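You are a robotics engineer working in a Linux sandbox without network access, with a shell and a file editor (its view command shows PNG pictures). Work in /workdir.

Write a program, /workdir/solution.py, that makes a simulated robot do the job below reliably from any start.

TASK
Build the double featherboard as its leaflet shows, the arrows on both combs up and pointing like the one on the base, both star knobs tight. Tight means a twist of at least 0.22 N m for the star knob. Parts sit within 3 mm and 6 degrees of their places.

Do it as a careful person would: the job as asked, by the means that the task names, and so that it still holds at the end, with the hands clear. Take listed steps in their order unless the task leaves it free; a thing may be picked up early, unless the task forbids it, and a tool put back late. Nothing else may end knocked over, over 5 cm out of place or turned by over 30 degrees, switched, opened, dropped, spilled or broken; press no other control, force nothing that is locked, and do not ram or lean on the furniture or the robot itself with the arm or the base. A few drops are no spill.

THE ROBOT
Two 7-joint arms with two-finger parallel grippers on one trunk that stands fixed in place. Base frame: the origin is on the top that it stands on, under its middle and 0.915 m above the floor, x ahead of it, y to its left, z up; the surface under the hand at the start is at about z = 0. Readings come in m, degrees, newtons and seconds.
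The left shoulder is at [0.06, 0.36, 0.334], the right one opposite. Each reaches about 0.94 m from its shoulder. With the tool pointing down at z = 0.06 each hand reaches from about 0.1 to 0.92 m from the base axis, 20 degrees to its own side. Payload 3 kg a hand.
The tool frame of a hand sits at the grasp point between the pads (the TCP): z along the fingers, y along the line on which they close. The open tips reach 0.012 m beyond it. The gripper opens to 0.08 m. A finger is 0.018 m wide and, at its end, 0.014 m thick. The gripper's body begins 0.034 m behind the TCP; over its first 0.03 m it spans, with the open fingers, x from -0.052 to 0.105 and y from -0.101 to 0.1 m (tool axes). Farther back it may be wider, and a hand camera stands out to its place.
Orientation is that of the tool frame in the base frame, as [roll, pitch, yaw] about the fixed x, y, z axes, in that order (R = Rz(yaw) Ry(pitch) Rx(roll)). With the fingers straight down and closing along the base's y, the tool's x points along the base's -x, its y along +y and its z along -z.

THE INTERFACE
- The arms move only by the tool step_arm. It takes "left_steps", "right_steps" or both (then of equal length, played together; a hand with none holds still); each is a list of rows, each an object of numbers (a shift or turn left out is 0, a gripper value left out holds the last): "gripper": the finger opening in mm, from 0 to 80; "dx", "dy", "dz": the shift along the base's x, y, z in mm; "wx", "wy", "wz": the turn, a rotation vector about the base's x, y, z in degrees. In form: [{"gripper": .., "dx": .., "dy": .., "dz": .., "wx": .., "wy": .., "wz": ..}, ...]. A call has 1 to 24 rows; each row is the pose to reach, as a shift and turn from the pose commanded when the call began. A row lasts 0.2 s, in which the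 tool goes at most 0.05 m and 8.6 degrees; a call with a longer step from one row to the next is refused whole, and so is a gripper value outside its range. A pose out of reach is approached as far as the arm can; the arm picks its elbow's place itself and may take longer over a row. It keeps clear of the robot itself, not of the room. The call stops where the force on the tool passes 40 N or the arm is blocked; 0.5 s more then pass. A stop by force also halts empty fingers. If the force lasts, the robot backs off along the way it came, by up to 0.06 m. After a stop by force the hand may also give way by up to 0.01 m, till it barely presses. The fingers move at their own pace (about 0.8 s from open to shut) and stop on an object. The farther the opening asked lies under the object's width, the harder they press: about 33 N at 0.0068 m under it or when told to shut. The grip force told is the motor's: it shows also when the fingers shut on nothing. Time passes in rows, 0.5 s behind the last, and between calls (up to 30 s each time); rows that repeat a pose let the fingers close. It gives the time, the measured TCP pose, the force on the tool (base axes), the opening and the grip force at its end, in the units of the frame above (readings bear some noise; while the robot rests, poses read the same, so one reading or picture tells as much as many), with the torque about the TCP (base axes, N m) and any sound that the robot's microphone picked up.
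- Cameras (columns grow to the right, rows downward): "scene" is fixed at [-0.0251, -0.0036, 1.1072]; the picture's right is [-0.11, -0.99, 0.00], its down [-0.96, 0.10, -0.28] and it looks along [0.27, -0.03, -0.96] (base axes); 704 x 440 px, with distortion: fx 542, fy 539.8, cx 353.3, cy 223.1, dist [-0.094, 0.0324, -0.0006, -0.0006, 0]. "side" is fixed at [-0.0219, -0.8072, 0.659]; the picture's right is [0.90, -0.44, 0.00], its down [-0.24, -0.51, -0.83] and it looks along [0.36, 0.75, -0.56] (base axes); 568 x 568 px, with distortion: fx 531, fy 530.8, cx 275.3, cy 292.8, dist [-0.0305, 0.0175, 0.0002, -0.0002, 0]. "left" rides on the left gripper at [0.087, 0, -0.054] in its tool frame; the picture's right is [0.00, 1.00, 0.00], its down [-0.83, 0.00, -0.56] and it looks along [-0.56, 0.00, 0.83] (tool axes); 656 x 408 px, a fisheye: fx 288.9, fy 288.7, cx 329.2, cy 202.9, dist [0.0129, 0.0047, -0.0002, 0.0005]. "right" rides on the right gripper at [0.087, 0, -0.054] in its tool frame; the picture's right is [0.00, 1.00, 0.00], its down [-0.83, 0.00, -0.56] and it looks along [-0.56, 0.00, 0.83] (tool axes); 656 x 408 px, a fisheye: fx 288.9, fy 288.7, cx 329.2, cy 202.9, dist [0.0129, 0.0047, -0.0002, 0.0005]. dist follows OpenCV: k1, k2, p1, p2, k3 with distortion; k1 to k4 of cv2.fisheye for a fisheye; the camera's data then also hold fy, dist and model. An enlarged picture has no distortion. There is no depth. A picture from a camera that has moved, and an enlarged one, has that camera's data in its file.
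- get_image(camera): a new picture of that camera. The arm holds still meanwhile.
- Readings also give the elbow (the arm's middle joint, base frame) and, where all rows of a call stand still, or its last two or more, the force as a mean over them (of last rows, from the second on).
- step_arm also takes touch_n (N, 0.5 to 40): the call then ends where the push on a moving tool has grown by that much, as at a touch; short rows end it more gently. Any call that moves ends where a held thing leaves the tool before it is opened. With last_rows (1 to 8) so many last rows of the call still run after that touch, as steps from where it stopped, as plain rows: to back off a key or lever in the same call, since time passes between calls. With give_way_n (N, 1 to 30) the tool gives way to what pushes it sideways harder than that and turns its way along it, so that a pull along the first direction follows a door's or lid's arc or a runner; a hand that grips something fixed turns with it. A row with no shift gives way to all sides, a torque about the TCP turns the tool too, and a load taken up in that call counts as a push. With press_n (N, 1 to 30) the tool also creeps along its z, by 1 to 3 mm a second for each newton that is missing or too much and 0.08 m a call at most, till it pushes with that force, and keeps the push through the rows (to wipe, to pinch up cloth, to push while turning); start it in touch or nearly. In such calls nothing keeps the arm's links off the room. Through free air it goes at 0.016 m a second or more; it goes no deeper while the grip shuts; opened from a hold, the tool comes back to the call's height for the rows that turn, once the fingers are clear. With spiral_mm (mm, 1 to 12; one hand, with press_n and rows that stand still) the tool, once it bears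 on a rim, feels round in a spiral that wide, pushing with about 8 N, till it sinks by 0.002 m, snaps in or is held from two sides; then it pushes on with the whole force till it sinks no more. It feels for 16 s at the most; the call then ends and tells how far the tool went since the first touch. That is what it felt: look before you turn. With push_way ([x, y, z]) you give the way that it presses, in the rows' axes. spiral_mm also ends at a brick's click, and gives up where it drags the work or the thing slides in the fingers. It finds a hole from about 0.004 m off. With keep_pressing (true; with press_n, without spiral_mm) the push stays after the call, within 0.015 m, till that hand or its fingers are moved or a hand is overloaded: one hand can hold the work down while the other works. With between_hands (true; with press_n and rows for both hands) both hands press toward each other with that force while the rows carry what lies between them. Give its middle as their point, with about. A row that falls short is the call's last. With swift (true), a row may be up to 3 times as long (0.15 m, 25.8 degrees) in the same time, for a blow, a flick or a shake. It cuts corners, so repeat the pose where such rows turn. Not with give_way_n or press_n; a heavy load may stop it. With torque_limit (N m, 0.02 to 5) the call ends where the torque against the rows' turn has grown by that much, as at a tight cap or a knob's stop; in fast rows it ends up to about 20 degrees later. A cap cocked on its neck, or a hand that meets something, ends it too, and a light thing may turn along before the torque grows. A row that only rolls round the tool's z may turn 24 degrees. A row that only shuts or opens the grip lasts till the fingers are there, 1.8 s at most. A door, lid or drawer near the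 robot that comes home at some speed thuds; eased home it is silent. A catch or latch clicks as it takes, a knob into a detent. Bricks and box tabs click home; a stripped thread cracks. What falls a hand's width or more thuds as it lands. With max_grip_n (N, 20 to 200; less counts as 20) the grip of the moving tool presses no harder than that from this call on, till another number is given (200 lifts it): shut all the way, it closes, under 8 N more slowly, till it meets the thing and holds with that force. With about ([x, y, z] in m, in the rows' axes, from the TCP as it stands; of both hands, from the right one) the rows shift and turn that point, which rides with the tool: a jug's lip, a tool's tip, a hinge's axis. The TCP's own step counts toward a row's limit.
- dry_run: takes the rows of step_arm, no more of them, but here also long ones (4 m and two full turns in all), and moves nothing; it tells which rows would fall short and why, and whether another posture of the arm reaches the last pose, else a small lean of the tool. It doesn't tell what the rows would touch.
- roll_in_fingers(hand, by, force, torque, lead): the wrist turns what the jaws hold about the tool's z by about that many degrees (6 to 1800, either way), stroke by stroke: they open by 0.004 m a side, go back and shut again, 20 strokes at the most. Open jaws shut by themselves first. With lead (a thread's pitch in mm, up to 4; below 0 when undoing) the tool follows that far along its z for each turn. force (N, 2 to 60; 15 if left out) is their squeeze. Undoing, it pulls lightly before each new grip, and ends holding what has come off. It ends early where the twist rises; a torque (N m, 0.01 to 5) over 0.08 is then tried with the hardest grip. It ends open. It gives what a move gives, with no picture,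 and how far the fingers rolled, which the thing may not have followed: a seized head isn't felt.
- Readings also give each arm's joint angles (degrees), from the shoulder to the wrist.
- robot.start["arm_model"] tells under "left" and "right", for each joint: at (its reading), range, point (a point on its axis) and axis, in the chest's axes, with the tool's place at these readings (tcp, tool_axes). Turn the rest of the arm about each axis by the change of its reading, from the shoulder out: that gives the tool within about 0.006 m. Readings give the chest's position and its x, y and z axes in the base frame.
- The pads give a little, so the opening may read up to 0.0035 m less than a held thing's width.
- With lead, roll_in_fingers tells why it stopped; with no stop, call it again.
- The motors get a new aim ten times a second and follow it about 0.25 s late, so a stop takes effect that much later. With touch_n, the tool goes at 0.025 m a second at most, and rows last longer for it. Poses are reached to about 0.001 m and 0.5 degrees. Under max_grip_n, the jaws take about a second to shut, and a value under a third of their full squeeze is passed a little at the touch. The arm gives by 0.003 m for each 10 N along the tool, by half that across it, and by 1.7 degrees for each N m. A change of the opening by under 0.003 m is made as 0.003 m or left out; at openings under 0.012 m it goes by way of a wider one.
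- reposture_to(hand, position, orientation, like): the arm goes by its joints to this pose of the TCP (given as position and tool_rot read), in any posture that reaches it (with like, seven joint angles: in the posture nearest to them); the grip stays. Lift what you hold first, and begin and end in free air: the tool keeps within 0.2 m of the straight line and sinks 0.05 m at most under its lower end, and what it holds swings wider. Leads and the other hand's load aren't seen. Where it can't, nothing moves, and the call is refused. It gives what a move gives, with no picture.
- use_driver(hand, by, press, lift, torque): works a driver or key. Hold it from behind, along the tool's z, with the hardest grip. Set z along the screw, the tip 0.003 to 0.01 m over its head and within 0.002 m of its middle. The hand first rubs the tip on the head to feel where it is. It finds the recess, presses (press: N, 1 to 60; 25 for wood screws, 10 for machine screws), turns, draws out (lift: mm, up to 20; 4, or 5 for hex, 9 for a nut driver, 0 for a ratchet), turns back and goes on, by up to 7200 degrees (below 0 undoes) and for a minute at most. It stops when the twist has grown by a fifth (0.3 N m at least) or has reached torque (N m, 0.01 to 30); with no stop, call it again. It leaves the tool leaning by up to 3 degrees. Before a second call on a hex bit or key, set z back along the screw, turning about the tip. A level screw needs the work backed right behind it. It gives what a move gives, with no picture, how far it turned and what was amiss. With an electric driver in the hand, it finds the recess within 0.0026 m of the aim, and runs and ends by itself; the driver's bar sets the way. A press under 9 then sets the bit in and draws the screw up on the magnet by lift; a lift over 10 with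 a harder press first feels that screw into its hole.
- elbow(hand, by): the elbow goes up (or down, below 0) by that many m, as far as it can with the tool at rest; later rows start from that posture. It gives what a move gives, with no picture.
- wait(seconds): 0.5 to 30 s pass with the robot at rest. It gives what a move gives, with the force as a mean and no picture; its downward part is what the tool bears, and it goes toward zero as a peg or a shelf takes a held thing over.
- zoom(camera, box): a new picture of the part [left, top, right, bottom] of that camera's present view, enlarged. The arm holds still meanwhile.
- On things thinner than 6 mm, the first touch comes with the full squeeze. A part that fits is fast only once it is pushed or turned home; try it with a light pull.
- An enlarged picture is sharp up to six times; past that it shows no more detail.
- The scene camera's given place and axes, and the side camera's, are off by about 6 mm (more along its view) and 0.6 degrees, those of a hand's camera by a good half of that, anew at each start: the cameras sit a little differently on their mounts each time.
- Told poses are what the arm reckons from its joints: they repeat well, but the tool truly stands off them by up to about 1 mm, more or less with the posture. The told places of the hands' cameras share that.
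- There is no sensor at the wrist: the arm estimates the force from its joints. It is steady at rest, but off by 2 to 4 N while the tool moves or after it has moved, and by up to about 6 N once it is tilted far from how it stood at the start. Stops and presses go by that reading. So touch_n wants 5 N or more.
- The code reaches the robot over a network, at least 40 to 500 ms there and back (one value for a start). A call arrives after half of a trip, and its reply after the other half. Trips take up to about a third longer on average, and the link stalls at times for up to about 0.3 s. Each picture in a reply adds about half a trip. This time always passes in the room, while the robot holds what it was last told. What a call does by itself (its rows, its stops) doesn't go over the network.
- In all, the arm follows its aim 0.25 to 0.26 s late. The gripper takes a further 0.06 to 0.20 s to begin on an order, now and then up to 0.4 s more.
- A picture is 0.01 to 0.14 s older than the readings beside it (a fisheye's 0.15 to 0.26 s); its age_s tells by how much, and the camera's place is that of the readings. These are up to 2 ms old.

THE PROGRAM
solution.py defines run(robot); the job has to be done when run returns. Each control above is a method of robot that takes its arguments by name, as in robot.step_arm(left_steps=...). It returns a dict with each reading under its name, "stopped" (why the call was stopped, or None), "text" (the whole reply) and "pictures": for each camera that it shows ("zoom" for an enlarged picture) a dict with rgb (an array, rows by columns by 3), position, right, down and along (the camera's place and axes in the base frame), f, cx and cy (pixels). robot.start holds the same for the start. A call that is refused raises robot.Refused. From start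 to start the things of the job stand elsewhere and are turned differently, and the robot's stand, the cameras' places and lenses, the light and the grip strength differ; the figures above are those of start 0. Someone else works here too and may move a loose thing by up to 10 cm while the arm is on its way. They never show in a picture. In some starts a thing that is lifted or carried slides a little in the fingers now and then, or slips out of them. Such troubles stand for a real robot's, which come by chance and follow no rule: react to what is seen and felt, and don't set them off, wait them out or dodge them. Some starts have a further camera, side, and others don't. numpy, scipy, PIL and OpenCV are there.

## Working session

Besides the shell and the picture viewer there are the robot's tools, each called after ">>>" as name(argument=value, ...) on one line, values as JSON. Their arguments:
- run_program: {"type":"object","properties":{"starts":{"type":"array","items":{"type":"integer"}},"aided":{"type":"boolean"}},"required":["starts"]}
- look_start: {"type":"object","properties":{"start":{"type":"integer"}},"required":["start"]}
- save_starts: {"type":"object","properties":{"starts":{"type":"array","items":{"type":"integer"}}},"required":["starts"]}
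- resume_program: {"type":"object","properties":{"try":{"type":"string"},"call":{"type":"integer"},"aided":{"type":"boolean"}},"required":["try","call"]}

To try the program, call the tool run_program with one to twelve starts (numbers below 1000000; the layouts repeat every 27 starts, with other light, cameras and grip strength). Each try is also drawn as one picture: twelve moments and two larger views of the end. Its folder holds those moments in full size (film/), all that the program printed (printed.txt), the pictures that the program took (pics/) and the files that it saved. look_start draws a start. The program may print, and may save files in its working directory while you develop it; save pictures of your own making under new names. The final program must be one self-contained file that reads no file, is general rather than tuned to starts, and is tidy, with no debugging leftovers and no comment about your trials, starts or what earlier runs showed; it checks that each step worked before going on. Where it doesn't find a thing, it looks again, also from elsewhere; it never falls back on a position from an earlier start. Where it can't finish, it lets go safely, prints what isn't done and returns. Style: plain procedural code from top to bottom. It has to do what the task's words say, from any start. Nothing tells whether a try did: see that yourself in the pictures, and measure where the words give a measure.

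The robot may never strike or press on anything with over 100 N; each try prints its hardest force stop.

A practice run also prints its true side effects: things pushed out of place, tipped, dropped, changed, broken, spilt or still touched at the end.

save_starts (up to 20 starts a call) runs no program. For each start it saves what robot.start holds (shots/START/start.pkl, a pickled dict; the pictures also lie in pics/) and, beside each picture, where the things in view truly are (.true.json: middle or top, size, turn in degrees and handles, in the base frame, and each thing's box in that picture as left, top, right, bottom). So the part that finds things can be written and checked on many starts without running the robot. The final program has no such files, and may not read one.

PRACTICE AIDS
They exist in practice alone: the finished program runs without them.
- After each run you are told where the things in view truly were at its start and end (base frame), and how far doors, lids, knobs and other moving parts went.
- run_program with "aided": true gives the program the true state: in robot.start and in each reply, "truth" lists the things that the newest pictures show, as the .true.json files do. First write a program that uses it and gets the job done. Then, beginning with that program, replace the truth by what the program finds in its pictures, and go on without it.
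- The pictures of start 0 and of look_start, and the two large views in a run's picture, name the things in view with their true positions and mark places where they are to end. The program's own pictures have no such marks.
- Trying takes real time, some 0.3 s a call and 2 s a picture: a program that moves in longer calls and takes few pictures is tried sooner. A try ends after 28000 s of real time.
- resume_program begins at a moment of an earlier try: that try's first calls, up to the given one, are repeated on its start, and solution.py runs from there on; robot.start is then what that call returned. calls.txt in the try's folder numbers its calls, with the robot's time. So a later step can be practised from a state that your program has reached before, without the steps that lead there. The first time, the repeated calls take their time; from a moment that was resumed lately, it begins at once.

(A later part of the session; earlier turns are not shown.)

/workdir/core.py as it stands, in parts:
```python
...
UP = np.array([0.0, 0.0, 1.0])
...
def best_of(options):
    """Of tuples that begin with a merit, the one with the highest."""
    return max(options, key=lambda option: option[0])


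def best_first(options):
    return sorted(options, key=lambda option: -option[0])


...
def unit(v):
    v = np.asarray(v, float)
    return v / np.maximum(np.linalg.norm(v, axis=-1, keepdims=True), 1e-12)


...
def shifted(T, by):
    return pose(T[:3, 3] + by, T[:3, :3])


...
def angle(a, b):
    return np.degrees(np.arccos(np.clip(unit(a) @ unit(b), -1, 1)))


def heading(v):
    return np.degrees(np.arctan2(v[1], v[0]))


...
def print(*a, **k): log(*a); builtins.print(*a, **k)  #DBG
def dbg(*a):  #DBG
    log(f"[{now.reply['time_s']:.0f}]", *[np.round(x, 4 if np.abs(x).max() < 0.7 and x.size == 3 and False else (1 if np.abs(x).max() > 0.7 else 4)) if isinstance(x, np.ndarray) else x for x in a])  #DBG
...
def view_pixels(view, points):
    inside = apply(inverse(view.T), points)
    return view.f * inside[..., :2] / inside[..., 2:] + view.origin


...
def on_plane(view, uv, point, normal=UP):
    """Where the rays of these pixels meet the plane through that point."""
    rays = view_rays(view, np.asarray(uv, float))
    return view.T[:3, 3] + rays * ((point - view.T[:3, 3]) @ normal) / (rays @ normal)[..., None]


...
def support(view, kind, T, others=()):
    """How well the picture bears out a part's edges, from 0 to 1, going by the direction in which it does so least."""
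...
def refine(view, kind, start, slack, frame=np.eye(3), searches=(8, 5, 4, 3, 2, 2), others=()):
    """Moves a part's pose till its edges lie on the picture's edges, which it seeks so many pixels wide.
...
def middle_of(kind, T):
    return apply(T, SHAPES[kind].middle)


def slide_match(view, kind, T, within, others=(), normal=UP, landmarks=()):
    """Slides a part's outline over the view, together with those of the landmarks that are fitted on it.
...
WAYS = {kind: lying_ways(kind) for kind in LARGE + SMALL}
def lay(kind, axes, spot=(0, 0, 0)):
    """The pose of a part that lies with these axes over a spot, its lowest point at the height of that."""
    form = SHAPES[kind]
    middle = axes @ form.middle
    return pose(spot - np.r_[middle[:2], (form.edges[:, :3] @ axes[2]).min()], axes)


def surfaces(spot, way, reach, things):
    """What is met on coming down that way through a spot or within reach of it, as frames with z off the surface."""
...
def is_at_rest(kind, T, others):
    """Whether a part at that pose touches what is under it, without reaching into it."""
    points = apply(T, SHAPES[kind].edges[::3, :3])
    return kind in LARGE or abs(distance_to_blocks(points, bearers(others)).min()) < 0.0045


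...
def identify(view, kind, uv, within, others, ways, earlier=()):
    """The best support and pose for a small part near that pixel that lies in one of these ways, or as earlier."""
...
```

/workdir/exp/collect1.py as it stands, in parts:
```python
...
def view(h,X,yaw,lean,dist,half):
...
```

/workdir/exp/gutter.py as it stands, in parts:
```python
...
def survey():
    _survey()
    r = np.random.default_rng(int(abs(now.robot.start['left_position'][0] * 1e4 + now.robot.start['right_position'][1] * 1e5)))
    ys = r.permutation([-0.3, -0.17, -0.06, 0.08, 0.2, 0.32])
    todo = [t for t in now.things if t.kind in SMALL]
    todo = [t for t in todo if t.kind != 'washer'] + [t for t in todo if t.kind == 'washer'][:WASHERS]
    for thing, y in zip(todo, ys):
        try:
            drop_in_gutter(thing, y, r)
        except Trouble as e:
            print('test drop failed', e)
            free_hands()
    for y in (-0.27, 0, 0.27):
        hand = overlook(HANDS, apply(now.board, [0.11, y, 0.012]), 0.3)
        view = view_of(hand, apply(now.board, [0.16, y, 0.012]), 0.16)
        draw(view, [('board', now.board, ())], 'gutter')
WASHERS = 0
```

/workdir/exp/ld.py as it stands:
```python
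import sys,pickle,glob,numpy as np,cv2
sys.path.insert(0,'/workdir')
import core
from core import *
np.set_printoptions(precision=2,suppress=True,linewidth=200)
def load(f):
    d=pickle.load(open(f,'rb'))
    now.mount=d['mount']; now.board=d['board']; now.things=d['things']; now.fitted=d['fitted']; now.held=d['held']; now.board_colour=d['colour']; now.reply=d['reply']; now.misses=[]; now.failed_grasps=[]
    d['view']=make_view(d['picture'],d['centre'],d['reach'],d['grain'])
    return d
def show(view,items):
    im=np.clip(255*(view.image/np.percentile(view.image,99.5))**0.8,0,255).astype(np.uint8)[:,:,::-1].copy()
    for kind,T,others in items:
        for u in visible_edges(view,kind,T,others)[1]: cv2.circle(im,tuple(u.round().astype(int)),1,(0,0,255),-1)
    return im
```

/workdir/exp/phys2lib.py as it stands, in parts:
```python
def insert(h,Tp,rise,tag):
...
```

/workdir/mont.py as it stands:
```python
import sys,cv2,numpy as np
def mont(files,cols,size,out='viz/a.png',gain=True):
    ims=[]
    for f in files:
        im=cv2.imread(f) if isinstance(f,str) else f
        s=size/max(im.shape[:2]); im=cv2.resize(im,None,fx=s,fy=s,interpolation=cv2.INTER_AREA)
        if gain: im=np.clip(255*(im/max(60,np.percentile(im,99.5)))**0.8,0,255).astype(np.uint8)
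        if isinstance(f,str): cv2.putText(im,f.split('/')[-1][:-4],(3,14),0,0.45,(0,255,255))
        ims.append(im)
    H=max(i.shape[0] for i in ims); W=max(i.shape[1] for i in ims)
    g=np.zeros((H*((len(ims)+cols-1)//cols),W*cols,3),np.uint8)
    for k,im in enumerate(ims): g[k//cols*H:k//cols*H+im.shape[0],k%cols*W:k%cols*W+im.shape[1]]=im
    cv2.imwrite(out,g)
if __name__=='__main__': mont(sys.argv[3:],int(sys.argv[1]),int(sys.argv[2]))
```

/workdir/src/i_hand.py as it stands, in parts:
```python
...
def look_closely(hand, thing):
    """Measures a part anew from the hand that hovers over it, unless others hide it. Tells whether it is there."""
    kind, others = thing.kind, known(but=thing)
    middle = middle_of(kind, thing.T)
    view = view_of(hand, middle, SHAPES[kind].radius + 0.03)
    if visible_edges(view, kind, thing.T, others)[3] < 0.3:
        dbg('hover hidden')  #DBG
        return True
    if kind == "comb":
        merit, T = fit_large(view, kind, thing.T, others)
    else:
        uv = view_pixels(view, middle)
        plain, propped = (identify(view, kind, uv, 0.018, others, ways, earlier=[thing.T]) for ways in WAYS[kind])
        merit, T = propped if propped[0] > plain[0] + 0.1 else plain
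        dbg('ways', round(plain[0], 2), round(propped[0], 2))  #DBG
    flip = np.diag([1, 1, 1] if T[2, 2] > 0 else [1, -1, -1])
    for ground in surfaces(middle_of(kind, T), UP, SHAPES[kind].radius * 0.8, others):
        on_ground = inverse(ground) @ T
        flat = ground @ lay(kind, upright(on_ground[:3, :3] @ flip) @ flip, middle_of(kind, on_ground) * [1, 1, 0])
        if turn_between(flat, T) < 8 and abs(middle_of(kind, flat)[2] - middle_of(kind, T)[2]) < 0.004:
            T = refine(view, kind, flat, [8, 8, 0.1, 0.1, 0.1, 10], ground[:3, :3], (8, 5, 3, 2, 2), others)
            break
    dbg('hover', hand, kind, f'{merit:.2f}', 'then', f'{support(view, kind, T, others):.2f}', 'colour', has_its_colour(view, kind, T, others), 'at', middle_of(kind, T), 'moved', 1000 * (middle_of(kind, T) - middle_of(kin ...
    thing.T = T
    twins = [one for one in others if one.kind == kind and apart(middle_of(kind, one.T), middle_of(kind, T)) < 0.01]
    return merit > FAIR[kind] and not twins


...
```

View /workdir/viz/a.png

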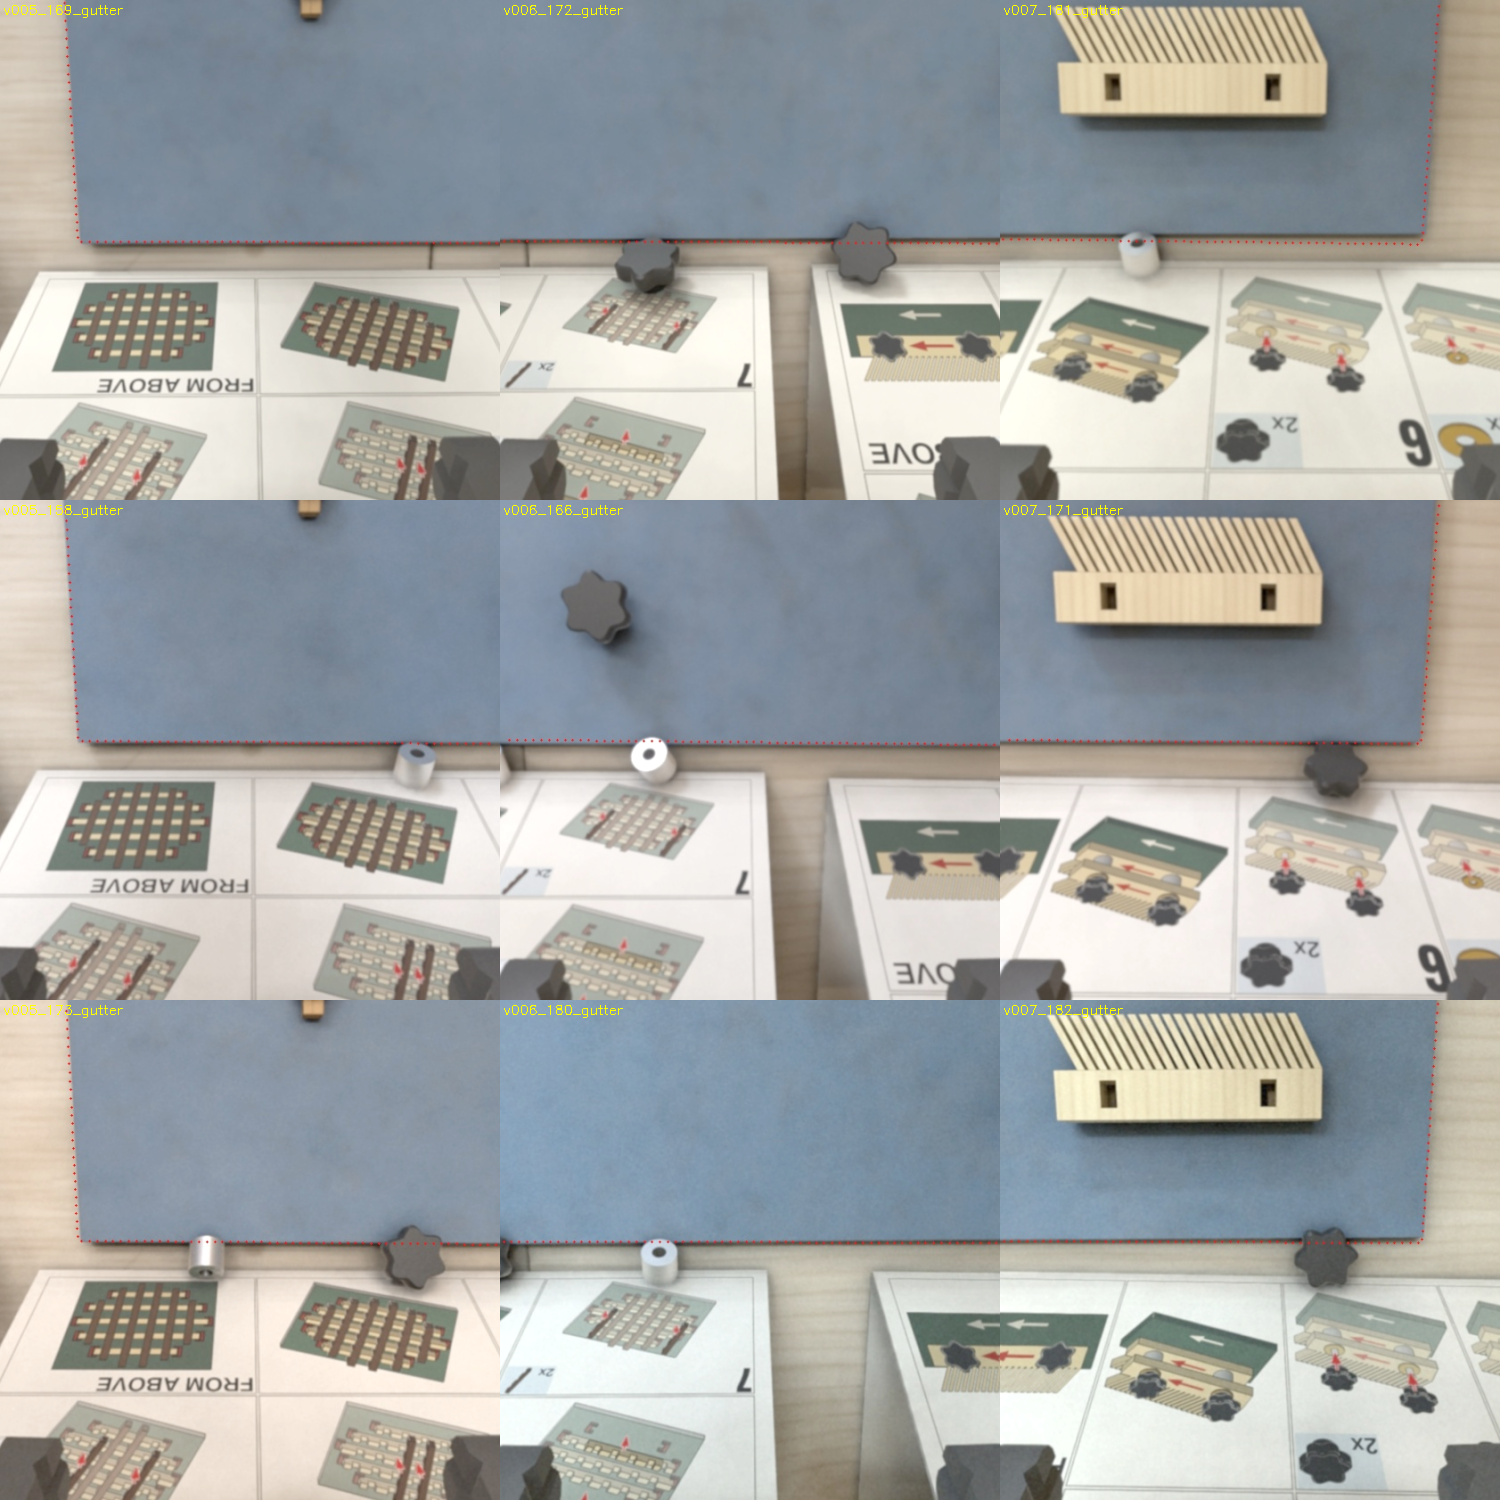

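```bash
cd /workdir; ls runs/054_start16/*_1099_* runs/054_start16/*_1456_* runs/054_start16/*_1220_* runs/054_start7/*_666_* runs/054_start239/*_658_* runs/054_start16/*_445_*; python3 mont.py 3 500 runs/054_start16/*_1099_*.jpg runs/054_start16/*_1456_*.jpg runs/054_start16/*_1220_*.jpg runs/054_start7/*_666_*.jpg runs/054_start239/*_658_*.jpg runs/054_start16/*_445_*.jpg
```

```text
runs/054_start16/v026_445_hover.jpg
runs/054_start16/v026_445_hover.pkl
runs/054_start16/v071_1099_hover.jpg
runs/054_start16/v071_1099_hover.pkl
runs/054_start16/v076_1220_hover.jpg
runs/054_start16/v076_1220_hover.pkl
runs/054_start16/v086_1456_hover.jpg
runs/054_start16/v086_1456_hover.pkl
runs/054_start239/v048_658_hover.jpg
runs/054_start239/v048_658_hover.pkl
runs/054_start7/v049_666_hover.jpg
runs/054_start7/v049_666_hover.pkl
```

View /workdir/viz/a.png

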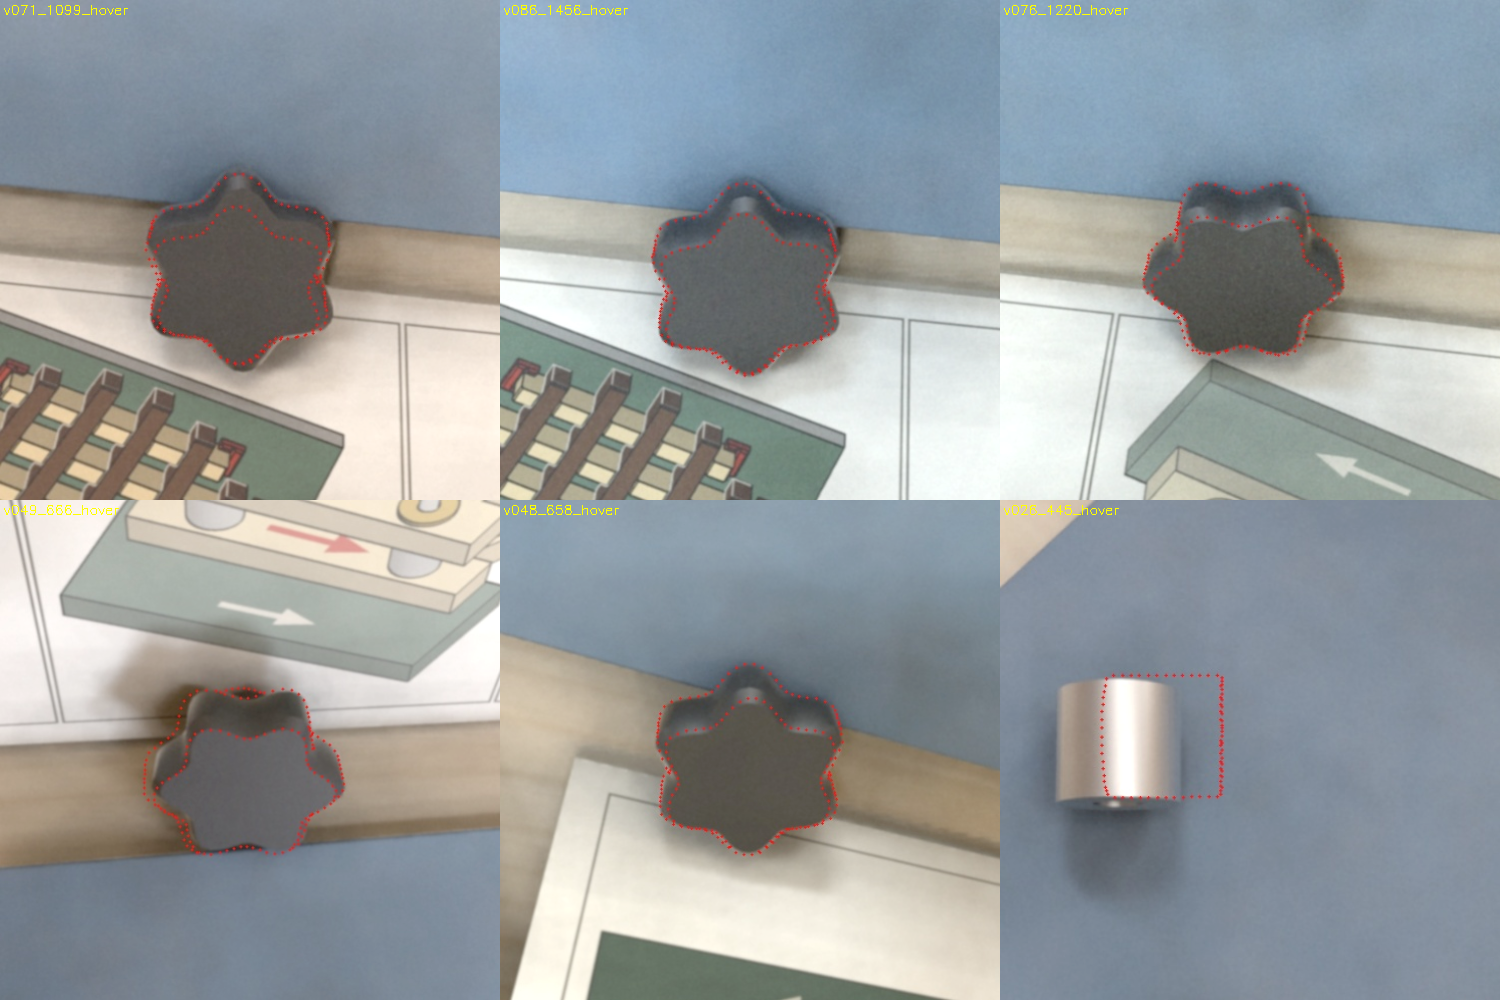

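```bash
cd /workdir; export OMP_NUM_THREADS=1 OPENBLAS_NUM_THREADS=1; cat > exp/g2.py <<'E'
import sys; sys.path.insert(0,'/workdir/exp')
from ld import *
import time
np.set_printoptions(precision=1,suppress=True,linewidth=200)
for f in sys.argv[1:]:
    d=load(f); kind,T0,others=d['items'][0]; view=d['view']
    if kind=='comb': continue
    uv=view_pixels(view,middle_of(kind,T0)); t=time.time()
    plain,propped=(identify(view,kind,uv,0.018,others,w,earlier=[T0]) for w in WAYS[kind])
    out=[]
    for m,T in (plain,propped):
        out.append(f"{m:.2f} {1000*middle_of(kind,T)} t{angle(T[:3,2],UP):.0f}")
    W=refine(view,kind,propped[1],[12,12,12,15,15,15],searches=(8,5,4,3,3,2,2,2),others=others)
    m=support(view,kind,W,others)
    flag='***' if max(m*is_at_rest(kind,W,others),propped[0])>plain[0]+0.1 else ''
    print(f.split('runs/')[1][:30],kind,' | '.join(out),f"| {m:.2f} {1000*middle_of(kind,W)} t{angle(W[:3,2],UP):.0f} rest {is_at_rest(kind,W,others)}",f'{time.time()-t:.1f}s',flag,flush=True)
E
python3 exp/g2.py runs/054_*/*hover.pkl > viz/g2a.txt & python3 exp/g2.py runs/051_*/*hover.pkl runs/049_*/*hover.pkl > viz/g2b.txt; wait; grep -E 'knob|\*\*\*' viz/g2a.txt; echo; wc -l viz/g2b.txt; grep '\*\*\*' viz/g2b.txt
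```

```text
054_start16/v001_38_hover.pkl knob 0.71 [ 271.5 -290.8   12.5] t2 | 0.71 [ 271.5 -290.8   12.5] t2 | 0.71 [ 271.6 -290.7   12.6] t3 rest True 6.4s 
054_start16/v003_114_hover.pkl knob 0.43 [ 435.8 -224.    23.2] t0 | 0.43 [ 435.8 -224.    23.2] t0 | 0.44 [ 435.9 -224.    23. ] t0 rest True 3.4s 
054_start16/v071_1099_hover.pk knob 0.24 [523.6 -70.2  13.1] t3 | 0.24 [523.6 -70.2  13.1] t3 | 0.29 [522.5 -70.2  14.9] t3 rest True 5.3s 
054_start16/v072_1125_hover.pk knob 0.06 [274.4 299.3  27. ] t47 | 0.06 [289.6 297.6  29.5] t152 | 0.06 [289.6 295.9  27.7] t146 rest True 2.7s 
054_start16/v076_1220_hover.pk knob 0.49 [525.7 416.1  12. ] t3 | 0.49 [525.7 416.1  12. ] t3 | 0.49 [525.7 416.1  12.1] t3 rest True 5.2s 
054_start16/v086_1456_hover.pk knob 0.40 [524.6 -70.5  15.4] t14 | 0.40 [524.6 -70.5  15.4] t14 | 0.48 [523.1 -70.6  16.8] t12 rest True 4.6s 
054_start239/v001_38_hover.pkl knob 0.58 [439.7 -33.1  24. ] t0 | 0.58 [439.7 -33.1  24. ] t0 | 0.58 [439.7 -33.1  24. ] t0 rest True 2.3s 
054_start239/v004_132_hover.pk knob 0.54 [ 334.7 -300.7   23.8] t0 | 0.54 [ 334.7 -300.7   23.8] t0 | 0.54 [ 334.7 -300.7   23.7] t0 rest True 2.5s 
054_start239/v048_658_hover.pk knob 0.40 [524.2  71.7  11.8] t3 | 0.40 [524.2  71.7  11.8] t3 | 0.41 [524.2  71.7  11.8] t3 rest True 4.8s 
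054_start239/v058_888_hover.pk knob 0.62 [532.4 -63.2  25.5] t60 | 0.62 [532.4 -63.2  25.5] t60 | 0.62 [532.5 -63.2  25.4] t60 rest True 2.2s 
054_start239/v059_899_hover.pk knob 0.73 [531.9 -63.4  25.2] t60 | 0.73 [531.9 -63.4  25.2] t60 | 0.74 [531.9 -63.4  25.2] t60 rest True 2.3s 
054_start239/v061_935_hover.pk knob 0.56 [ 410.6 -162.3   24. ] t0 | 0.56 [ 410.6 -162.3   24. ] t0 | 0.56 [ 410.6 -162.3   24. ] t0 rest True 2.4s 
054_start7/v002_75_hover.pkl knob 0.55 [ 239.2 -268.7   23.7] t1 | 0.55 [ 239.2 -268.7   23.7] t1 | 0.55 [ 239.2 -268.7   23.7] t1 rest True 5.4s 
054_start7/v003_115_hover.pkl knob 0.21 [434.2  15.6  27.5] t46 | 0.21 [434.2  15.6  27.5] t46 | 0.21 [434.2  15.6  27.4] t46 rest True 3.0s 
054_start7/v016_309_hover.pkl spacer 0.17 [190.1 -38.4  11. ] t87 | 0.29 [189.5 -37.3  14.4] t61 | 0.29 [189.6 -37.4  13.9] t62 rest True 1.1s ***
054_start7/v049_666_hover.pkl knob 0.36 [532.2 426.2  24.8] t47 | 0.36 [532.2 426.2  24.8] t47 | 0.44 [532.8 425.1  20.6] t46 rest True 7.4s 
054_start7/v059_900_hover.pkl knob 0.50 [432.8  12.1  24. ] t0 | 0.50 [432.8  12.1  24. ] t0 | 0.50 [432.8  12.1  24. ] t0 rest True 4.1s 

182 viz/g2b.txt
```

```bash
cd /workdir; head -30 runs/054_start7/log.txt | cut -c1-330; python3 mont.py 3 500 runs/054_start7/v003_115_hover.jpg runs/054_start7/v059_900_hover.jpg runs/054_start7/v016_309_hover.jpg
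```

```text
[6] scan left [0.335 0.29  0.012] [('comb', [418, 335, 28], 179, 0.56), ('comb', [288, 335, 26], 1, 0.78), ('base', [290, 100, 28], 0, 0.5), ('spacer', [328, 228, 22], 4, 0.79)]
[23] scan right [ 0.3385 -0.1531  0.012 ] [('comb', [418, 335, 28], 179, 0.56), ('comb', [288, 335, 26], 1, 0.78), ('base', [290, 100, 28], 0, 0.5), ('spacer', [328, 228, 22], 4, 0.79), ('knob', [238, -270, 24], 1, 0.52), ('washer', [359, -135, 21], 0, 0.8), ('knob', [433, 16, 27], 48, 0.28), ('washer', [269, -135, 21], 0, 0.92)
[23] plan right spacer plan_fitting lean 1 yaw -255 cost 12 176
[40] ways 0.88 0.88
[40] hover right spacer 0.88 then 0.87 colour True at [0.3252 0.2284 0.022 ] moved [-2.7  0.5 -0.1] tilt 0
[52] grasp right spacer True opening 0.0211 off [ 0.0764  0.238  -0.193 ]
[59] DROP spacer [0.532  0.0402 0.0822]
[64] plan left knob plan_fitting lean 0 yaw -151 cost 0 168
[75] ways 0.54 0.54
[75] hover left knob 0.54 then 0.52 colour True at [ 0.2395 -0.2685  0.024 ] moved [1.5 1.6 0.1] tilt 0
[92] grasp left knob True opening 0.0353 off [-0.2391  0.3596 -0.0089]
[104] DROP knob [0.5469 0.4201 0.0876]
[111] plan left knob plan_fitting lean 42 yaw -109 cost 84 221
[115] ways 0.22 0.22
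[115] hover left knob 0.22 then 0.22 colour True at [0.4341 0.0156 0.0273] moved [ 0.6805 -0.0012  0.2828] tilt 46
test drop failed the knob is not where it was
[119] plan right spacer plan_fitting lean 0 yaw -45 cost 0 123
[129] ways 0.88 0.88
[129] hover right spacer 0.88 then 0.88 colour False at [ 0.3193 -0.0151  0.022 ] moved [ 1.4  0.7 -0.2] tilt 0
[138] grasp right spacer True opening 0.0209 off [-0.6172  0.287  -0.6986]
[147] DROP spacer [ 0.5416 -0.0698  0.0912]
[171] plan right comb plan_fitting lean 10 yaw 90 cost 20 203
[179] hover right comb 0.75 then 0.75 colour True at [0.2851 0.3345 0.0271] moved [-2.6 -0.1  0.8] tilt 0
[190] grasp right comb True opening 0.0554 off [ 0.5218 -0.0664  0.1783]
[199] base right 0.43 at [0.3098 0.0993 0.0116] moved [-3.4 -0.4 -0.6] yaw -0.2
[199] held right comb 0.69 0.69 shift [-0.4018  0.6945 -0.0804] turn [ 0.0357 -0.3095  0.4751]
[199] fitting right yaw 0 drop 0.0 cost -29
[206] over the stud [0.1 0.1 5.2]
[209] lowered [ 0.3  0.1 71.3] None
[214] seated [-0.5  0.4 16.6] goal 0.016 stopped in row 6 (right hand): the force on the tool changed by as much as was asked; the commanded pose now lies on the row's line, as far along as the tool got
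```

View /workdir/viz/a.png

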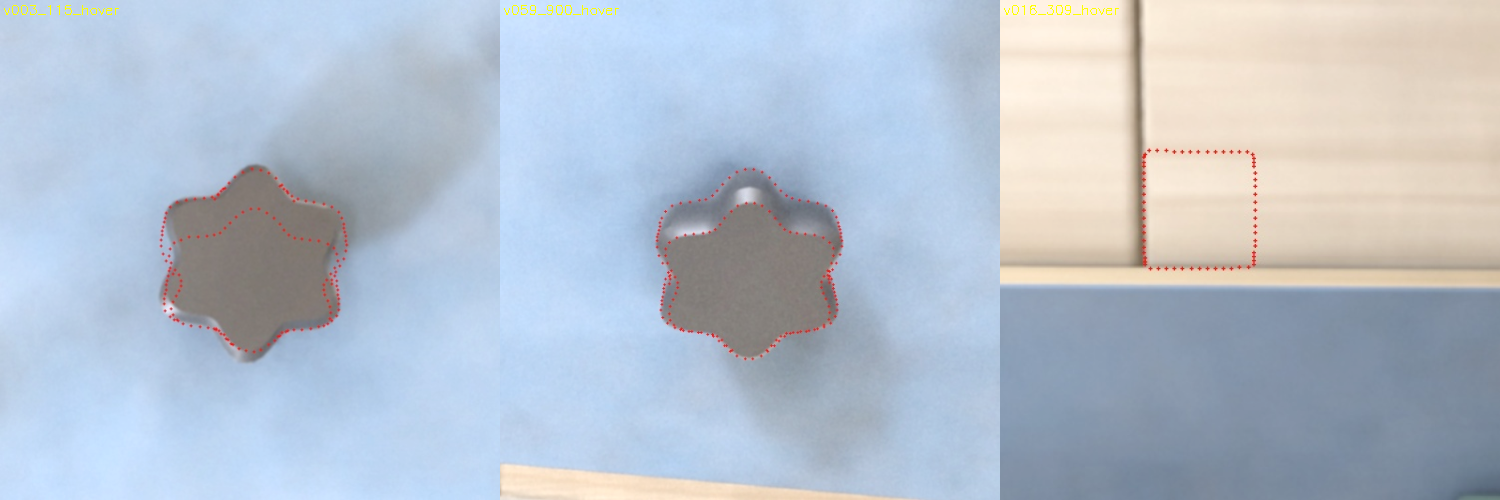

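```bash
cd /workdir; export OMP_NUM_THREADS=1 OPENBLAS_NUM_THREADS=1; cat > exp/g3.py <<'E'
import sys; sys.path.insert(0,'/workdir/exp')
from ld import *
np.set_printoptions(precision=1,suppress=True,linewidth=200)
d=load(sys.argv[1]); kind,T0,others=d['items'][0]; view=d['view']
uv=view_pixels(view,middle_of(kind,T0))
spot, guesses = on_plane(view, uv, 0.02 * UP), []
for ground, axes in itertools.product(surfaces(spot, unit(view.T[:3, 3] - spot), 0.018, others), WAYS[kind][0]):
    T = ground @ lay(kind, axes)
    guesses.append(shifted(T, on_plane(view, uv, middle_of(kind, T), ground[:3, 2]) - middle_of(kind, T)))
ms=best_first(slide_match(view, kind, T, 0.018, others) for T in guesses)
for k,(m,T) in enumerate(ms):
    t=angle(T[:3,2],UP)
    if k<8 or t<5:
        F=refine(view,kind,T,[8, 8, 1.5, 6, 6, 12],others=others)
        print(k,round(m,3),round(t),round(heading(T[:3,0])),1000*middle_of(kind,T),'->',round(support(view,kind,F,others),2),round(angle(F[:3,2],UP)),1000*middle_of(kind,F))
E
python3 exp/g3.py runs/054_start7/v003_115_hover.pkl
```

```text
0 0.282 52 -107 [436.5  14.8  26.9] -> 0.2 52 [436.6  14.9  26.8]
1 0.238 0 0 [432.5  10.6  24. ] -> 0.19 1 [432.7  11.2  23.5]
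2 0.237 0 15 [431.7  11.1  24. ] -> 0.15 1 [431.9  11.5  24. ]
3 0.23 47 -120 [435.9  16.1  27.2] -> 0.16 48 [435.6  16.3  27.2]
4 0.209 52 -32 [431.3  16.9  26.9] -> 0.16 52 [431.4  16.9  26.8]
5 0.202 47 -105 [435.   16.2  27.2] -> 0.14 47 [435.   16.3  27.1]
6 0.196 47 -180 [438.4  11.4  27.2] -> 0.13 48 [438.3  11.4  27.3]
7 0.187 52 -47 [435.   15.4  26.9] -> 0.11 52 [435.   15.3  27.1]
58 0.106 0 45 [423.1  12.5  24. ] -> 0.06 1 [423.2  12.8  23.9]
64 0.101 0 30 [439.7   5.7  24. ] -> 0.07 1 [439.8   5.8  24. ]
```

```bash
cd /workdir; export OMP_NUM_THREADS=1 OPENBLAS_NUM_THREADS=1; cat > exp/g4.py <<'E'
import sys; sys.path.insert(0,'/workdir/exp')
from ld import *
import time
np.set_printoptions(precision=1,suppress=True,linewidth=200)
for f in sys.argv[1:]:
    d=load(f); kind,T0,others=d['items'][0]; view=d['view']
    if kind=='comb': continue
    uv=view_pixels(view,middle_of(kind,T0)); t=time.time()
    plain=identify(view,kind,uv,0.018,others,WAYS[kind][0],earlier=[T0])
    depths=[shifted(plain[1],d*view.T[:3,2]) for d in (-0.008,-0.004,0.004,0.008)]
    propped=identify(view,kind,uv,0.018,others,WAYS[kind][1],earlier=depths)
    out=[]
    for m,T in (plain,propped):
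        out.append(f"{m:.2f} {1000*middle_of(kind,T)} t{angle(T[:3,2],UP):.0f}")
    ds=[refine(view,kind,T,[8,8,1.5,6,6,12],others=others) for T in depths]
    m,W=best_of((support(view,kind,W,others)*is_at_rest(kind,W,others),W) for W in ds)
    flag='***' if max(m,propped[0])>plain[0]+0.1 else ''
    print(f.split('runs/')[1][:30],kind,' | '.join(out),f"| {m:.2f} {1000*middle_of(kind,W)} t{angle(W[:3,2],UP):.0f}",f'{time.time()-t:.1f}s',flag,flush=True)
E
python3 exp/g4.py runs/054_*/*hover.pkl > viz/g2a.txt & python3 exp/g4.py runs/051_*/*hover.pkl runs/049_*/*hover.pkl > viz/g2b.txt; wait; grep -E 'knob|\*\*\*' viz/g2a.txt; echo; wc -l viz/g2b.txt; grep '\*\*\*' viz/g2b.txt
```

```text
054_start16/v001_38_hover.pkl knob 0.71 [ 271.5 -290.8   12.5] t2 | 0.71 [ 271.5 -290.8   12.5] t2 | 0.69 [ 271.3 -291.    12.1] t2 5.6s 
054_start16/v003_114_hover.pkl knob 0.43 [ 435.8 -224.    23.2] t0 | 0.44 [ 436.6 -223.9   22. ] t1 | 0.42 [ 436.6 -223.9   22. ] t1 2.8s 
054_start16/v071_1099_hover.pk knob 0.24 [523.6 -70.2  13.1] t3 | 0.30 [521.3 -70.   16.7] t3 | 0.29 [522.1 -70.1  15.9] t3 6.2s 
054_start16/v072_1125_hover.pk knob 0.06 [274.4 299.3  27. ] t47 | 0.06 [289.6 297.6  29.5] t152 | 0.12 [274.2 292.1  23.1] t45 3.4s 
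054_start16/v076_1220_hover.pk knob 0.49 [525.7 416.1  12. ] t3 | 0.43 [526.9 416.1  10.4] t2 | 0.45 [526.6 416.1  10.8] t2 6.3s 
054_start16/v086_1456_hover.pk knob 0.40 [524.6 -70.5  15.4] t14 | 0.48 [522.7 -70.6  17.2] t12 | 0.48 [522.8 -70.6  17.1] t12 6.8s 
054_start239/v001_38_hover.pkl knob 0.58 [439.7 -33.1  24. ] t0 | 0.58 [439.7 -33.1  24. ] t0 | 0.55 [440.3 -33.   23.1] t0 3.6s 
054_start239/v004_132_hover.pk knob 0.54 [ 334.7 -300.7   23.8] t0 | 0.54 [ 334.7 -300.8   23.7] t0 | 0.51 [ 334.4 -300.6   24.3] t1 3.1s 
054_start239/v048_658_hover.pk knob 0.40 [524.2  71.7  11.8] t3 | 0.40 [524.3  71.8  11.6] t3 | 0.36 [525.5  72.3   9.8] t2 7.3s 
054_start239/v058_888_hover.pk knob 0.62 [532.4 -63.2  25.5] t60 | 0.58 [532.7 -63.2  24.4] t60 | 0.58 [532.7 -63.2  24.4] t60 3.3s 
054_start239/v059_899_hover.pk knob 0.73 [531.9 -63.4  25.2] t60 | 0.72 [531.7 -63.4  25.5] t60 | 0.73 [531.7 -63.4  25.5] t60 3.4s 
054_start239/v061_935_hover.pk knob 0.56 [ 410.6 -162.3   24. ] t0 | 0.56 [ 410.6 -162.3   24. ] t0 | 0.52 [ 410.2 -161.9   24.7] t0 2.7s 
054_start7/v002_75_hover.pkl knob 0.55 [ 239.2 -268.7   23.7] t1 | 0.55 [ 239.2 -268.7   23.7] t1 | 0.54 [ 238.7 -269.1   22.8] t1 5.5s 
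054_start7/v003_115_hover.pkl knob 0.21 [434.2  15.6  27.5] t46 | 0.20 [434.4  15.6  23.6] t45 | 0.17 [434.1  15.3  30.2] t48 3.4s 
054_start7/v016_309_hover.pkl spacer 0.17 [190.1 -38.4  11. ] t87 | 0.29 [189.5 -37.3  14.4] t61 | 0.16 [189.4 -38.2  14.8] t86 1.4s ***
054_start7/v049_666_hover.pkl knob 0.36 [532.2 426.2  24.8] t47 | 0.62 [533.1 424.6  18.3] t46 | 0.61 [533.1 424.6  18.3] t46 6.5s ***
054_start7/v059_900_hover.pkl knob 0.50 [432.8  12.1  24. ] t0 | 0.46 [432.3  11.9  24.8] t1 | 0.46 [433.4  12.2  23.1] t0 3.3s 

182 viz/g2b.txt
049_start201/v022_330_hover.pk spacer 0.30 [424.3 273.6  45.4] t90 | 0.42 [422.7 273.9  49.2] t91 | 0.42 [422.7 273.9  49.2] t91 0.8s ***
```

```bash
cd /workdir; python3 - <<'E'
import re
for l in open('viz/g2b.txt').readlines()+open('viz/g2a.txt').readlines():
    p=l.split('|'); a=float(p[0].split()[2]); b=float(p[1].split()[0])
    if b>a+0.03: print(l.strip()[:130])
E
python3 - <<'E'
p='/workdir/src/i_hand.py'; s=open(p).read()
old=s[s.index("        plain, propped = (identify"):s.index("    flip = np.diag")]
new="""        plain = identify(view, kind, uv, 0.018, others, WAYS[kind][0], earlier=[thing.T])
        # One that is wedged, as between the board and a leaflet, may lie at any tilt and height.
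        depths = [shifted(plain[1], depth * view.T[:3, 2]) for depth in (-0.008, -0.004, 0.004, 0.008)]
        wedged = identify(view, kind, uv, 0.018, others, WAYS[kind][1], earlier=depths)
        merit, T = wedged if wedged[0] > plain[0] + 0.05 else plain
        dbg('ways', round(plain[0], 2), round(wedged[0], 2))  #DBG
"""
open(p,'w').write(s.replace(old,new))
E
sed -i 's/^WASHERS = 0/WASHERS = 2/' exp/gutter.py; python3 - <<'E'
p='/workdir/exp/gutter.py'; s=open(p).read()
s=s.replace("todo = [t for t in todo if t.kind != 'washer'] + [t for t in todo if t.kind == 'washer'][:WASHERS]","todo = [t for t in todo if t.kind == 'washer'] + [t for t in todo if t.kind == 'spacer'][:1]")
open(p,'w').write(s)
E
python3 build.py exp/gutter.py
```

```text
049_start201/v022_330_hover.pk spacer 0.30 [424.3 273.6  45.4] t90 | 0.42 [422.7 273.9  49.2] t91 | 0.42 [422.7 273.9  49.2] t91 0
054_start16/v071_1099_hover.pk knob 0.24 [523.6 -70.2  13.1] t3 | 0.30 [521.3 -70.   16.7] t3 | 0.29 [522.1 -70.1  15.9] t3 6.2s
054_start16/v086_1456_hover.pk knob 0.40 [524.6 -70.5  15.4] t14 | 0.48 [522.7 -70.6  17.2] t12 | 0.48 [522.8 -70.6  17.1] t12 6.8
054_start7/v016_309_hover.pkl spacer 0.17 [190.1 -38.4  11. ] t87 | 0.29 [189.5 -37.3  14.4] t61 | 0.16 [189.4 -38.2  14.8] t86 1.
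054_start7/v049_666_hover.pkl knob 0.36 [532.2 426.2  24.8] t47 | 0.62 [533.1 424.6  18.3] t46 | 0.61 [533.1 424.6  18.3] t46 6.5s
```

>>> run_program(starts=[10,13,2])

```text
start 10: the program ran to its end; ended at 1783 s after 900 calls; force stops 0; side effects: none; picture: runs/055_start10/film.png
truly, at the start (base frame, m): maple featherboard comb middle [0.285, 0.384, 0.027], turned -90.0 degrees; aluminium spacer middle [0.494, 0.226, 0.022], turned 54.0 degrees; brass washer middle [0.27, -0.085, 0.021], turned -180.0 degrees; maple featherboard comb middle [0.415, 0.384, 0.027], turned -90.0 degrees; aluminium spacer middle [0.206, -0.199, 0.022], turned -157.0 degrees; brass washer middle [0.36, -0.085, 0.021], turned -180.0 degrees; star knob middle [0.174, 0.039, 0.018], turned 102.0 degrees; star knob middle [0.26, -0.179, 0.024], turned 57.0 degrees; trivet leaflet middle [0.631, -0.05, 0.133], turned -90.0 degrees; featherboard leaflet middle [0.641, 0.418, 0.133], turned -90.0 degrees; ear defenders middle [0.58, -0.366, 0.041], turned -90.0 degrees; blue kit board middle [0.36, 0.15, 0.01], turned -90.0 degrees; featherboard base middle [0.287, 0.15, 0.051], turned -90.0 degrees
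truly, at the end (base frame, m): maple featherboard comb middle [0.326, 0.139, 0.035], turned -92.0 degrees; aluminium spacer middle [0.309, 0.094, 0.052], turned 164.0 degrees; brass washer middle [0.531, 0.229, 0.001], turned 147.0 degrees; maple featherboard comb middle [0.326, 0.139, 0.068], turned -92.0 degrees; aluminium spacer middle [0.312, 0.185, 0.052], turned 45.0 degrees; brass washer middle [0.53, 0.16, 0.001], turned -117.0 degrees; star knob middle [0.174, 0.039, 0.018], turned 102.0 degrees; star knob middle [0.261, -0.181, 0.024], turned 57.0 degrees; fixings box latch middle [0.464, -0.541, 0.141], turned to 0.0 degrees (shut 0.0, open 100.0); steel bench weight middle [0.32, -0.491, 0.101], turned -90.0 degrees; dowel box lid middle [0.32, -0.491, 0.068], turned -96.0 degrees; ear defenders middle [0.58, -0.366, 0.041], turned -90.0 degrees; featherboard leaflet middle [0.641, 0.418, 0.133], turned -90.0 degrees; fixings box lid middle [0.53, -0.691, 0.15], turned -90.0 degrees; dowel box middle [0.32, -0.491, 0.03], turned -96.0 degrees; clear fixings box middle [0.525, -0.69, 0.111], turned -90.0 degrees
truly, parts that move: fixings box latch turns from 0 (shut) to 100 (open) degrees: 0 at the start, 0 to 0 on the way, 0 at the end
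At the lower comb: a comb slipped out of the left hand
At the lower comb: the lower comb is not seen to sit in its place
At the first spacer: reposture_to was refused: it found no way there; nothing moved
At the first washer: the washer can neither be taken nor pushed clear
At the first washer: the washer is not where it was
At the first washer: no hand can take the washer at [0.526 0.088 0.   ], so it was pushed
At the first washer: the washer can neither be taken nor pushed clear
At the first washer: no hand can take the washer at [ 0.352 -0.092  0.021], so it was pushed
At the first washer: no hand can take the washer at [ 0.525  0.099 -0.   ], so it was pushed
At the first washer: no hand can take the washer at [ 0.525  0.109 -0.   ], so it was pushed
At the first washer: the washer can neither be taken nor pushed clear
At the first washer: no hand can take the washer at [ 0.525  0.12  -0.   ], so it was pushed
At the first washer: no hand can take the washer at [ 0.525  0.136 -0.   ], so it was pushed
At the first washer: the washer can neither be taken nor pushed clear
At the first washer: the washer can neither be taken nor pushed clear
At the first washer: the washer can neither be taken nor pushed clear
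At the first washer: the washer can neither be taken nor pushed clear
Stopping: the first washer kept going wrong
Not done: the first washer is not fitted, the second washer is not fitted, the first knob is not fitted, the second knob is not fitted, the first knob is not tight, the second knob is not tight

start 13: the program ran to its end; ended at 2516 s after 1325 calls; force stops 0; side effects: none; picture: runs/055_start13/film.png
truly, at the start (base frame, m): maple featherboard comb middle [0.235, 0.184, 0.027], turned -90.0 degrees; aluminium spacer middle [0.382, 0.007, 0.022], turned 180.0 degrees; brass washer middle [0.22, -0.285, 0.021], turned 180.0 degrees; maple featherboard comb middle [0.365, 0.184, 0.027], turned -90.0 degrees; aluminium spacer middle [0.417, -0.213, 0.022], turned -131.0 degrees; brass washer middle [0.31, -0.285, 0.021], turned 180.0 degrees; star knob middle [0.223, -0.197, 0.024], turned -121.0 degrees; star knob middle [0.173, -0.443, 0.012], turned -128.0 degrees; ear defenders middle [0.53, -0.566, 0.041], turned -90.0 degrees; fixings box latch middle [0.414, -0.741, 0.141], turned to 0.0 degrees (shut 0.0, open 100.0); steel bench weight middle [0.27, -0.691, 0.101], turned -90.0 degrees; dowel box lid middle [0.27, -0.691, 0.068], turned -96.0 degrees; trivet leaflet middle [0.581, -0.25, 0.133], turned -90.0 degrees; featherboard leaflet middle [0.588, 0.218, 0.133], turned -89.0 degrees; hinge middle [0.48, -0.795, 0.093], turned -90.0 degrees; blue kit board middle [0.31, -0.05, 0.01], turned -90.0 degrees
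truly, at the end (base frame, m): maple featherboard comb middle [0.274, -0.052, 0.035], turned -90.0 degrees; aluminium spacer middle [0.259, -0.095, 0.052], turned -121.0 degrees; brass washer middle [0.486, -0.216, 0.011], turned 63.0 degrees; maple featherboard comb middle [0.275, -0.051, 0.068], turned -90.0 degrees; aluminium spacer middle [0.259, -0.005, 0.052], turned -101.0 degrees; brass washer middle [0.48, 0.014, 0.001], turned 21.0 degrees; star knob middle [0.223, -0.197, 0.024], turned -121.0 degrees; star knob middle [0.173, -0.443, 0.012], turned -128.0 degrees; featherboard leaflet middle [0.588, 0.218, 0.133], turned -89.0 degrees; ear defenders middle [0.53, -0.566, 0.041], turned -90.0 degrees; trivet leaflet middle [0.581, -0.25, 0.133], turned -90.0 degrees; fixings box latch middle [0.414, -0.741, 0.141], turned to 0.0 degrees (shut 0.0, open 100.0); steel bench weight middle [0.27, -0.691, 0.101], turned -90.0 degrees; dowel box lid middle [0.27, -0.691, 0.068], turned -96.0 degrees
truly, parts that move: fixings box latch turns from 0 (shut) to 100 (open) degrees: 0 at the start, 0 to 0 on the way, 0 at the end
At the first washer: the washer can neither be taken nor pushed clear
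At the first washer: the washer can neither be taken nor pushed clear
At the first washer: the washer can neither be taken nor pushed clear
At the first washer: the washer can neither be taken nor pushed clear
At the first washer: the washer can neither be taken nor pushed clear
At the first washer: the washer can neither be taken nor pushed clear
At the first washer: the washer can neither be taken nor pushed clear
At the first washer: the washer can neither be taken nor pushed clear
At the first washer: the washer can neither be taken nor pushed clear
At the first washer: the washer can neither be taken nor pushed clear
At the first washer: the washer can neither be taken nor pushed clear
At the first washer: the washer can neither be taken nor pushed clear
At the first washer: the washer can neither be taken nor pushed clear
At the first washer: the washer can neither be taken nor pushed clear
Stopping: the first washer kept going wrong
Not done: the first washer is not fitted, the second washer is not fitted, the first knob is not fitted, the second knob is not fitted, the first knob is not tight, the second knob is not tight

start 2: the program crashed; ended at 3011 s after 1411 calls; force stops 0; side effects: none; picture: runs/055_start2/film.png
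truly, at the start (base frame, m): maple featherboard comb middle [0.285, 0.234, 0.027], turned -90.0 degrees; aluminium spacer middle [0.488, 0.09, 0.022], turned -10.0 degrees; brass washer middle [0.27, -0.235, 0.021], turned 180.0 degrees; maple featherboard comb middle [0.415, 0.234, 0.027], turned -90.0 degrees; aluminium spacer middle [0.379, 0.124, 0.022], turned 119.0 degrees; brass washer middle [0.36, -0.235, 0.021], turned 180.0 degrees; star knob middle [0.304, -0.286, 0.024], turned -104.0 degrees; star knob middle [0.419, -0.235, 0.024], turned -52.0 degrees; trivet leaflet middle [0.631, -0.2, 0.133], turned -90.0 degrees; featherboard leaflet middle [0.631, 0.24, 0.133], turned -90.0 degrees; ear defenders middle [0.58, -0.516, 0.041], turned -90.0 degrees; blue kit board middle [0.36, 0.0, 0.01], turned -90.0 degrees; featherboard base middle [0.287, 0.0, 0.051], turned -90.0 degrees; fixings box latch middle [0.464, -0.691, 0.141], turned to 0.0 degrees (shut 0.0, open 100.0)
truly, at the end (base frame, m): maple featherboard comb middle [0.324, 0.0, 0.035], turned -90.0 degrees; aluminium spacer middle [0.31, 0.045, 0.052], turned 9.0 degrees; brass washer middle [0.529, 0.225, 0.001], turned 165.0 degrees; maple featherboard comb middle [0.325, 0.0, 0.068], turned -90.0 degrees; aluminium spacer middle [0.31, -0.045, 0.052], turned 1.0 degrees; brass washer middle [0.526, -0.048, 0.001], turned -177.0 degrees; star knob middle [0.357, -0.269, 0.024], turned -104.0 degrees; star knob middle [0.419, -0.235, 0.024], turned -52.0 degrees; featherboard leaflet middle [0.635, 0.24, 0.133], turned -89.0 degrees; fixings box latch middle [0.464, -0.691, 0.141], turned to 0.0 degrees (shut 0.0, open 100.0); steel bench weight middle [0.32, -0.641, 0.101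], turned -90.0 degrees; ear defenders middle [0.58, -0.516, 0.041], turned -90.0 degrees; dowel box lid middle [0.32, -0.641, 0.068], turned -96.0 degrees; trivet leaflet middle [0.633, -0.197, 0.133], turned -93.0 degrees; blue kit board middle [0.36, 0.0, 0.01], turned -90.0 degrees; dowel box middle [0.32, -0.641, 0.03], turned -96.0 degrees
truly, parts that move: fixings box latch turns from 0 (shut) to 100 (open) degrees: 0 at the start, 0 to 0 on the way, 0 at the end
At the second spacer: the spacer is not where it was
At the second spacer: a spacer slipped out of the left hand
At the first washer: no hand can take the washer at [ 0.522 -0.053  0.005], so it was pushed
At the first washer: no hand can take the washer at [ 0.525 -0.031  0.005], so it was pushed
At the first washer: no hand can take the washer at [ 0.526  0.201 -0.   ], so it was pushed
At the first washer: the washer can neither be taken nor pushed clear
At the first washer: no hand can take the washer at [ 0.526 -0.047  0.009], so it was pushed
At the first washer: the washer can neither be taken nor pushed clear
At the first washer: the washer can neither be taken nor pushed clear
At the first washer: no hand can take the washer at [ 0.526 -0.047  0.009], so it was pushed
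At the first washer: the washer can neither be taken nor pushed clear
At the first washer: the washer can neither be taken nor pushed clear
At the first washer: the washer can neither be taken nor pushed clear
too long
```

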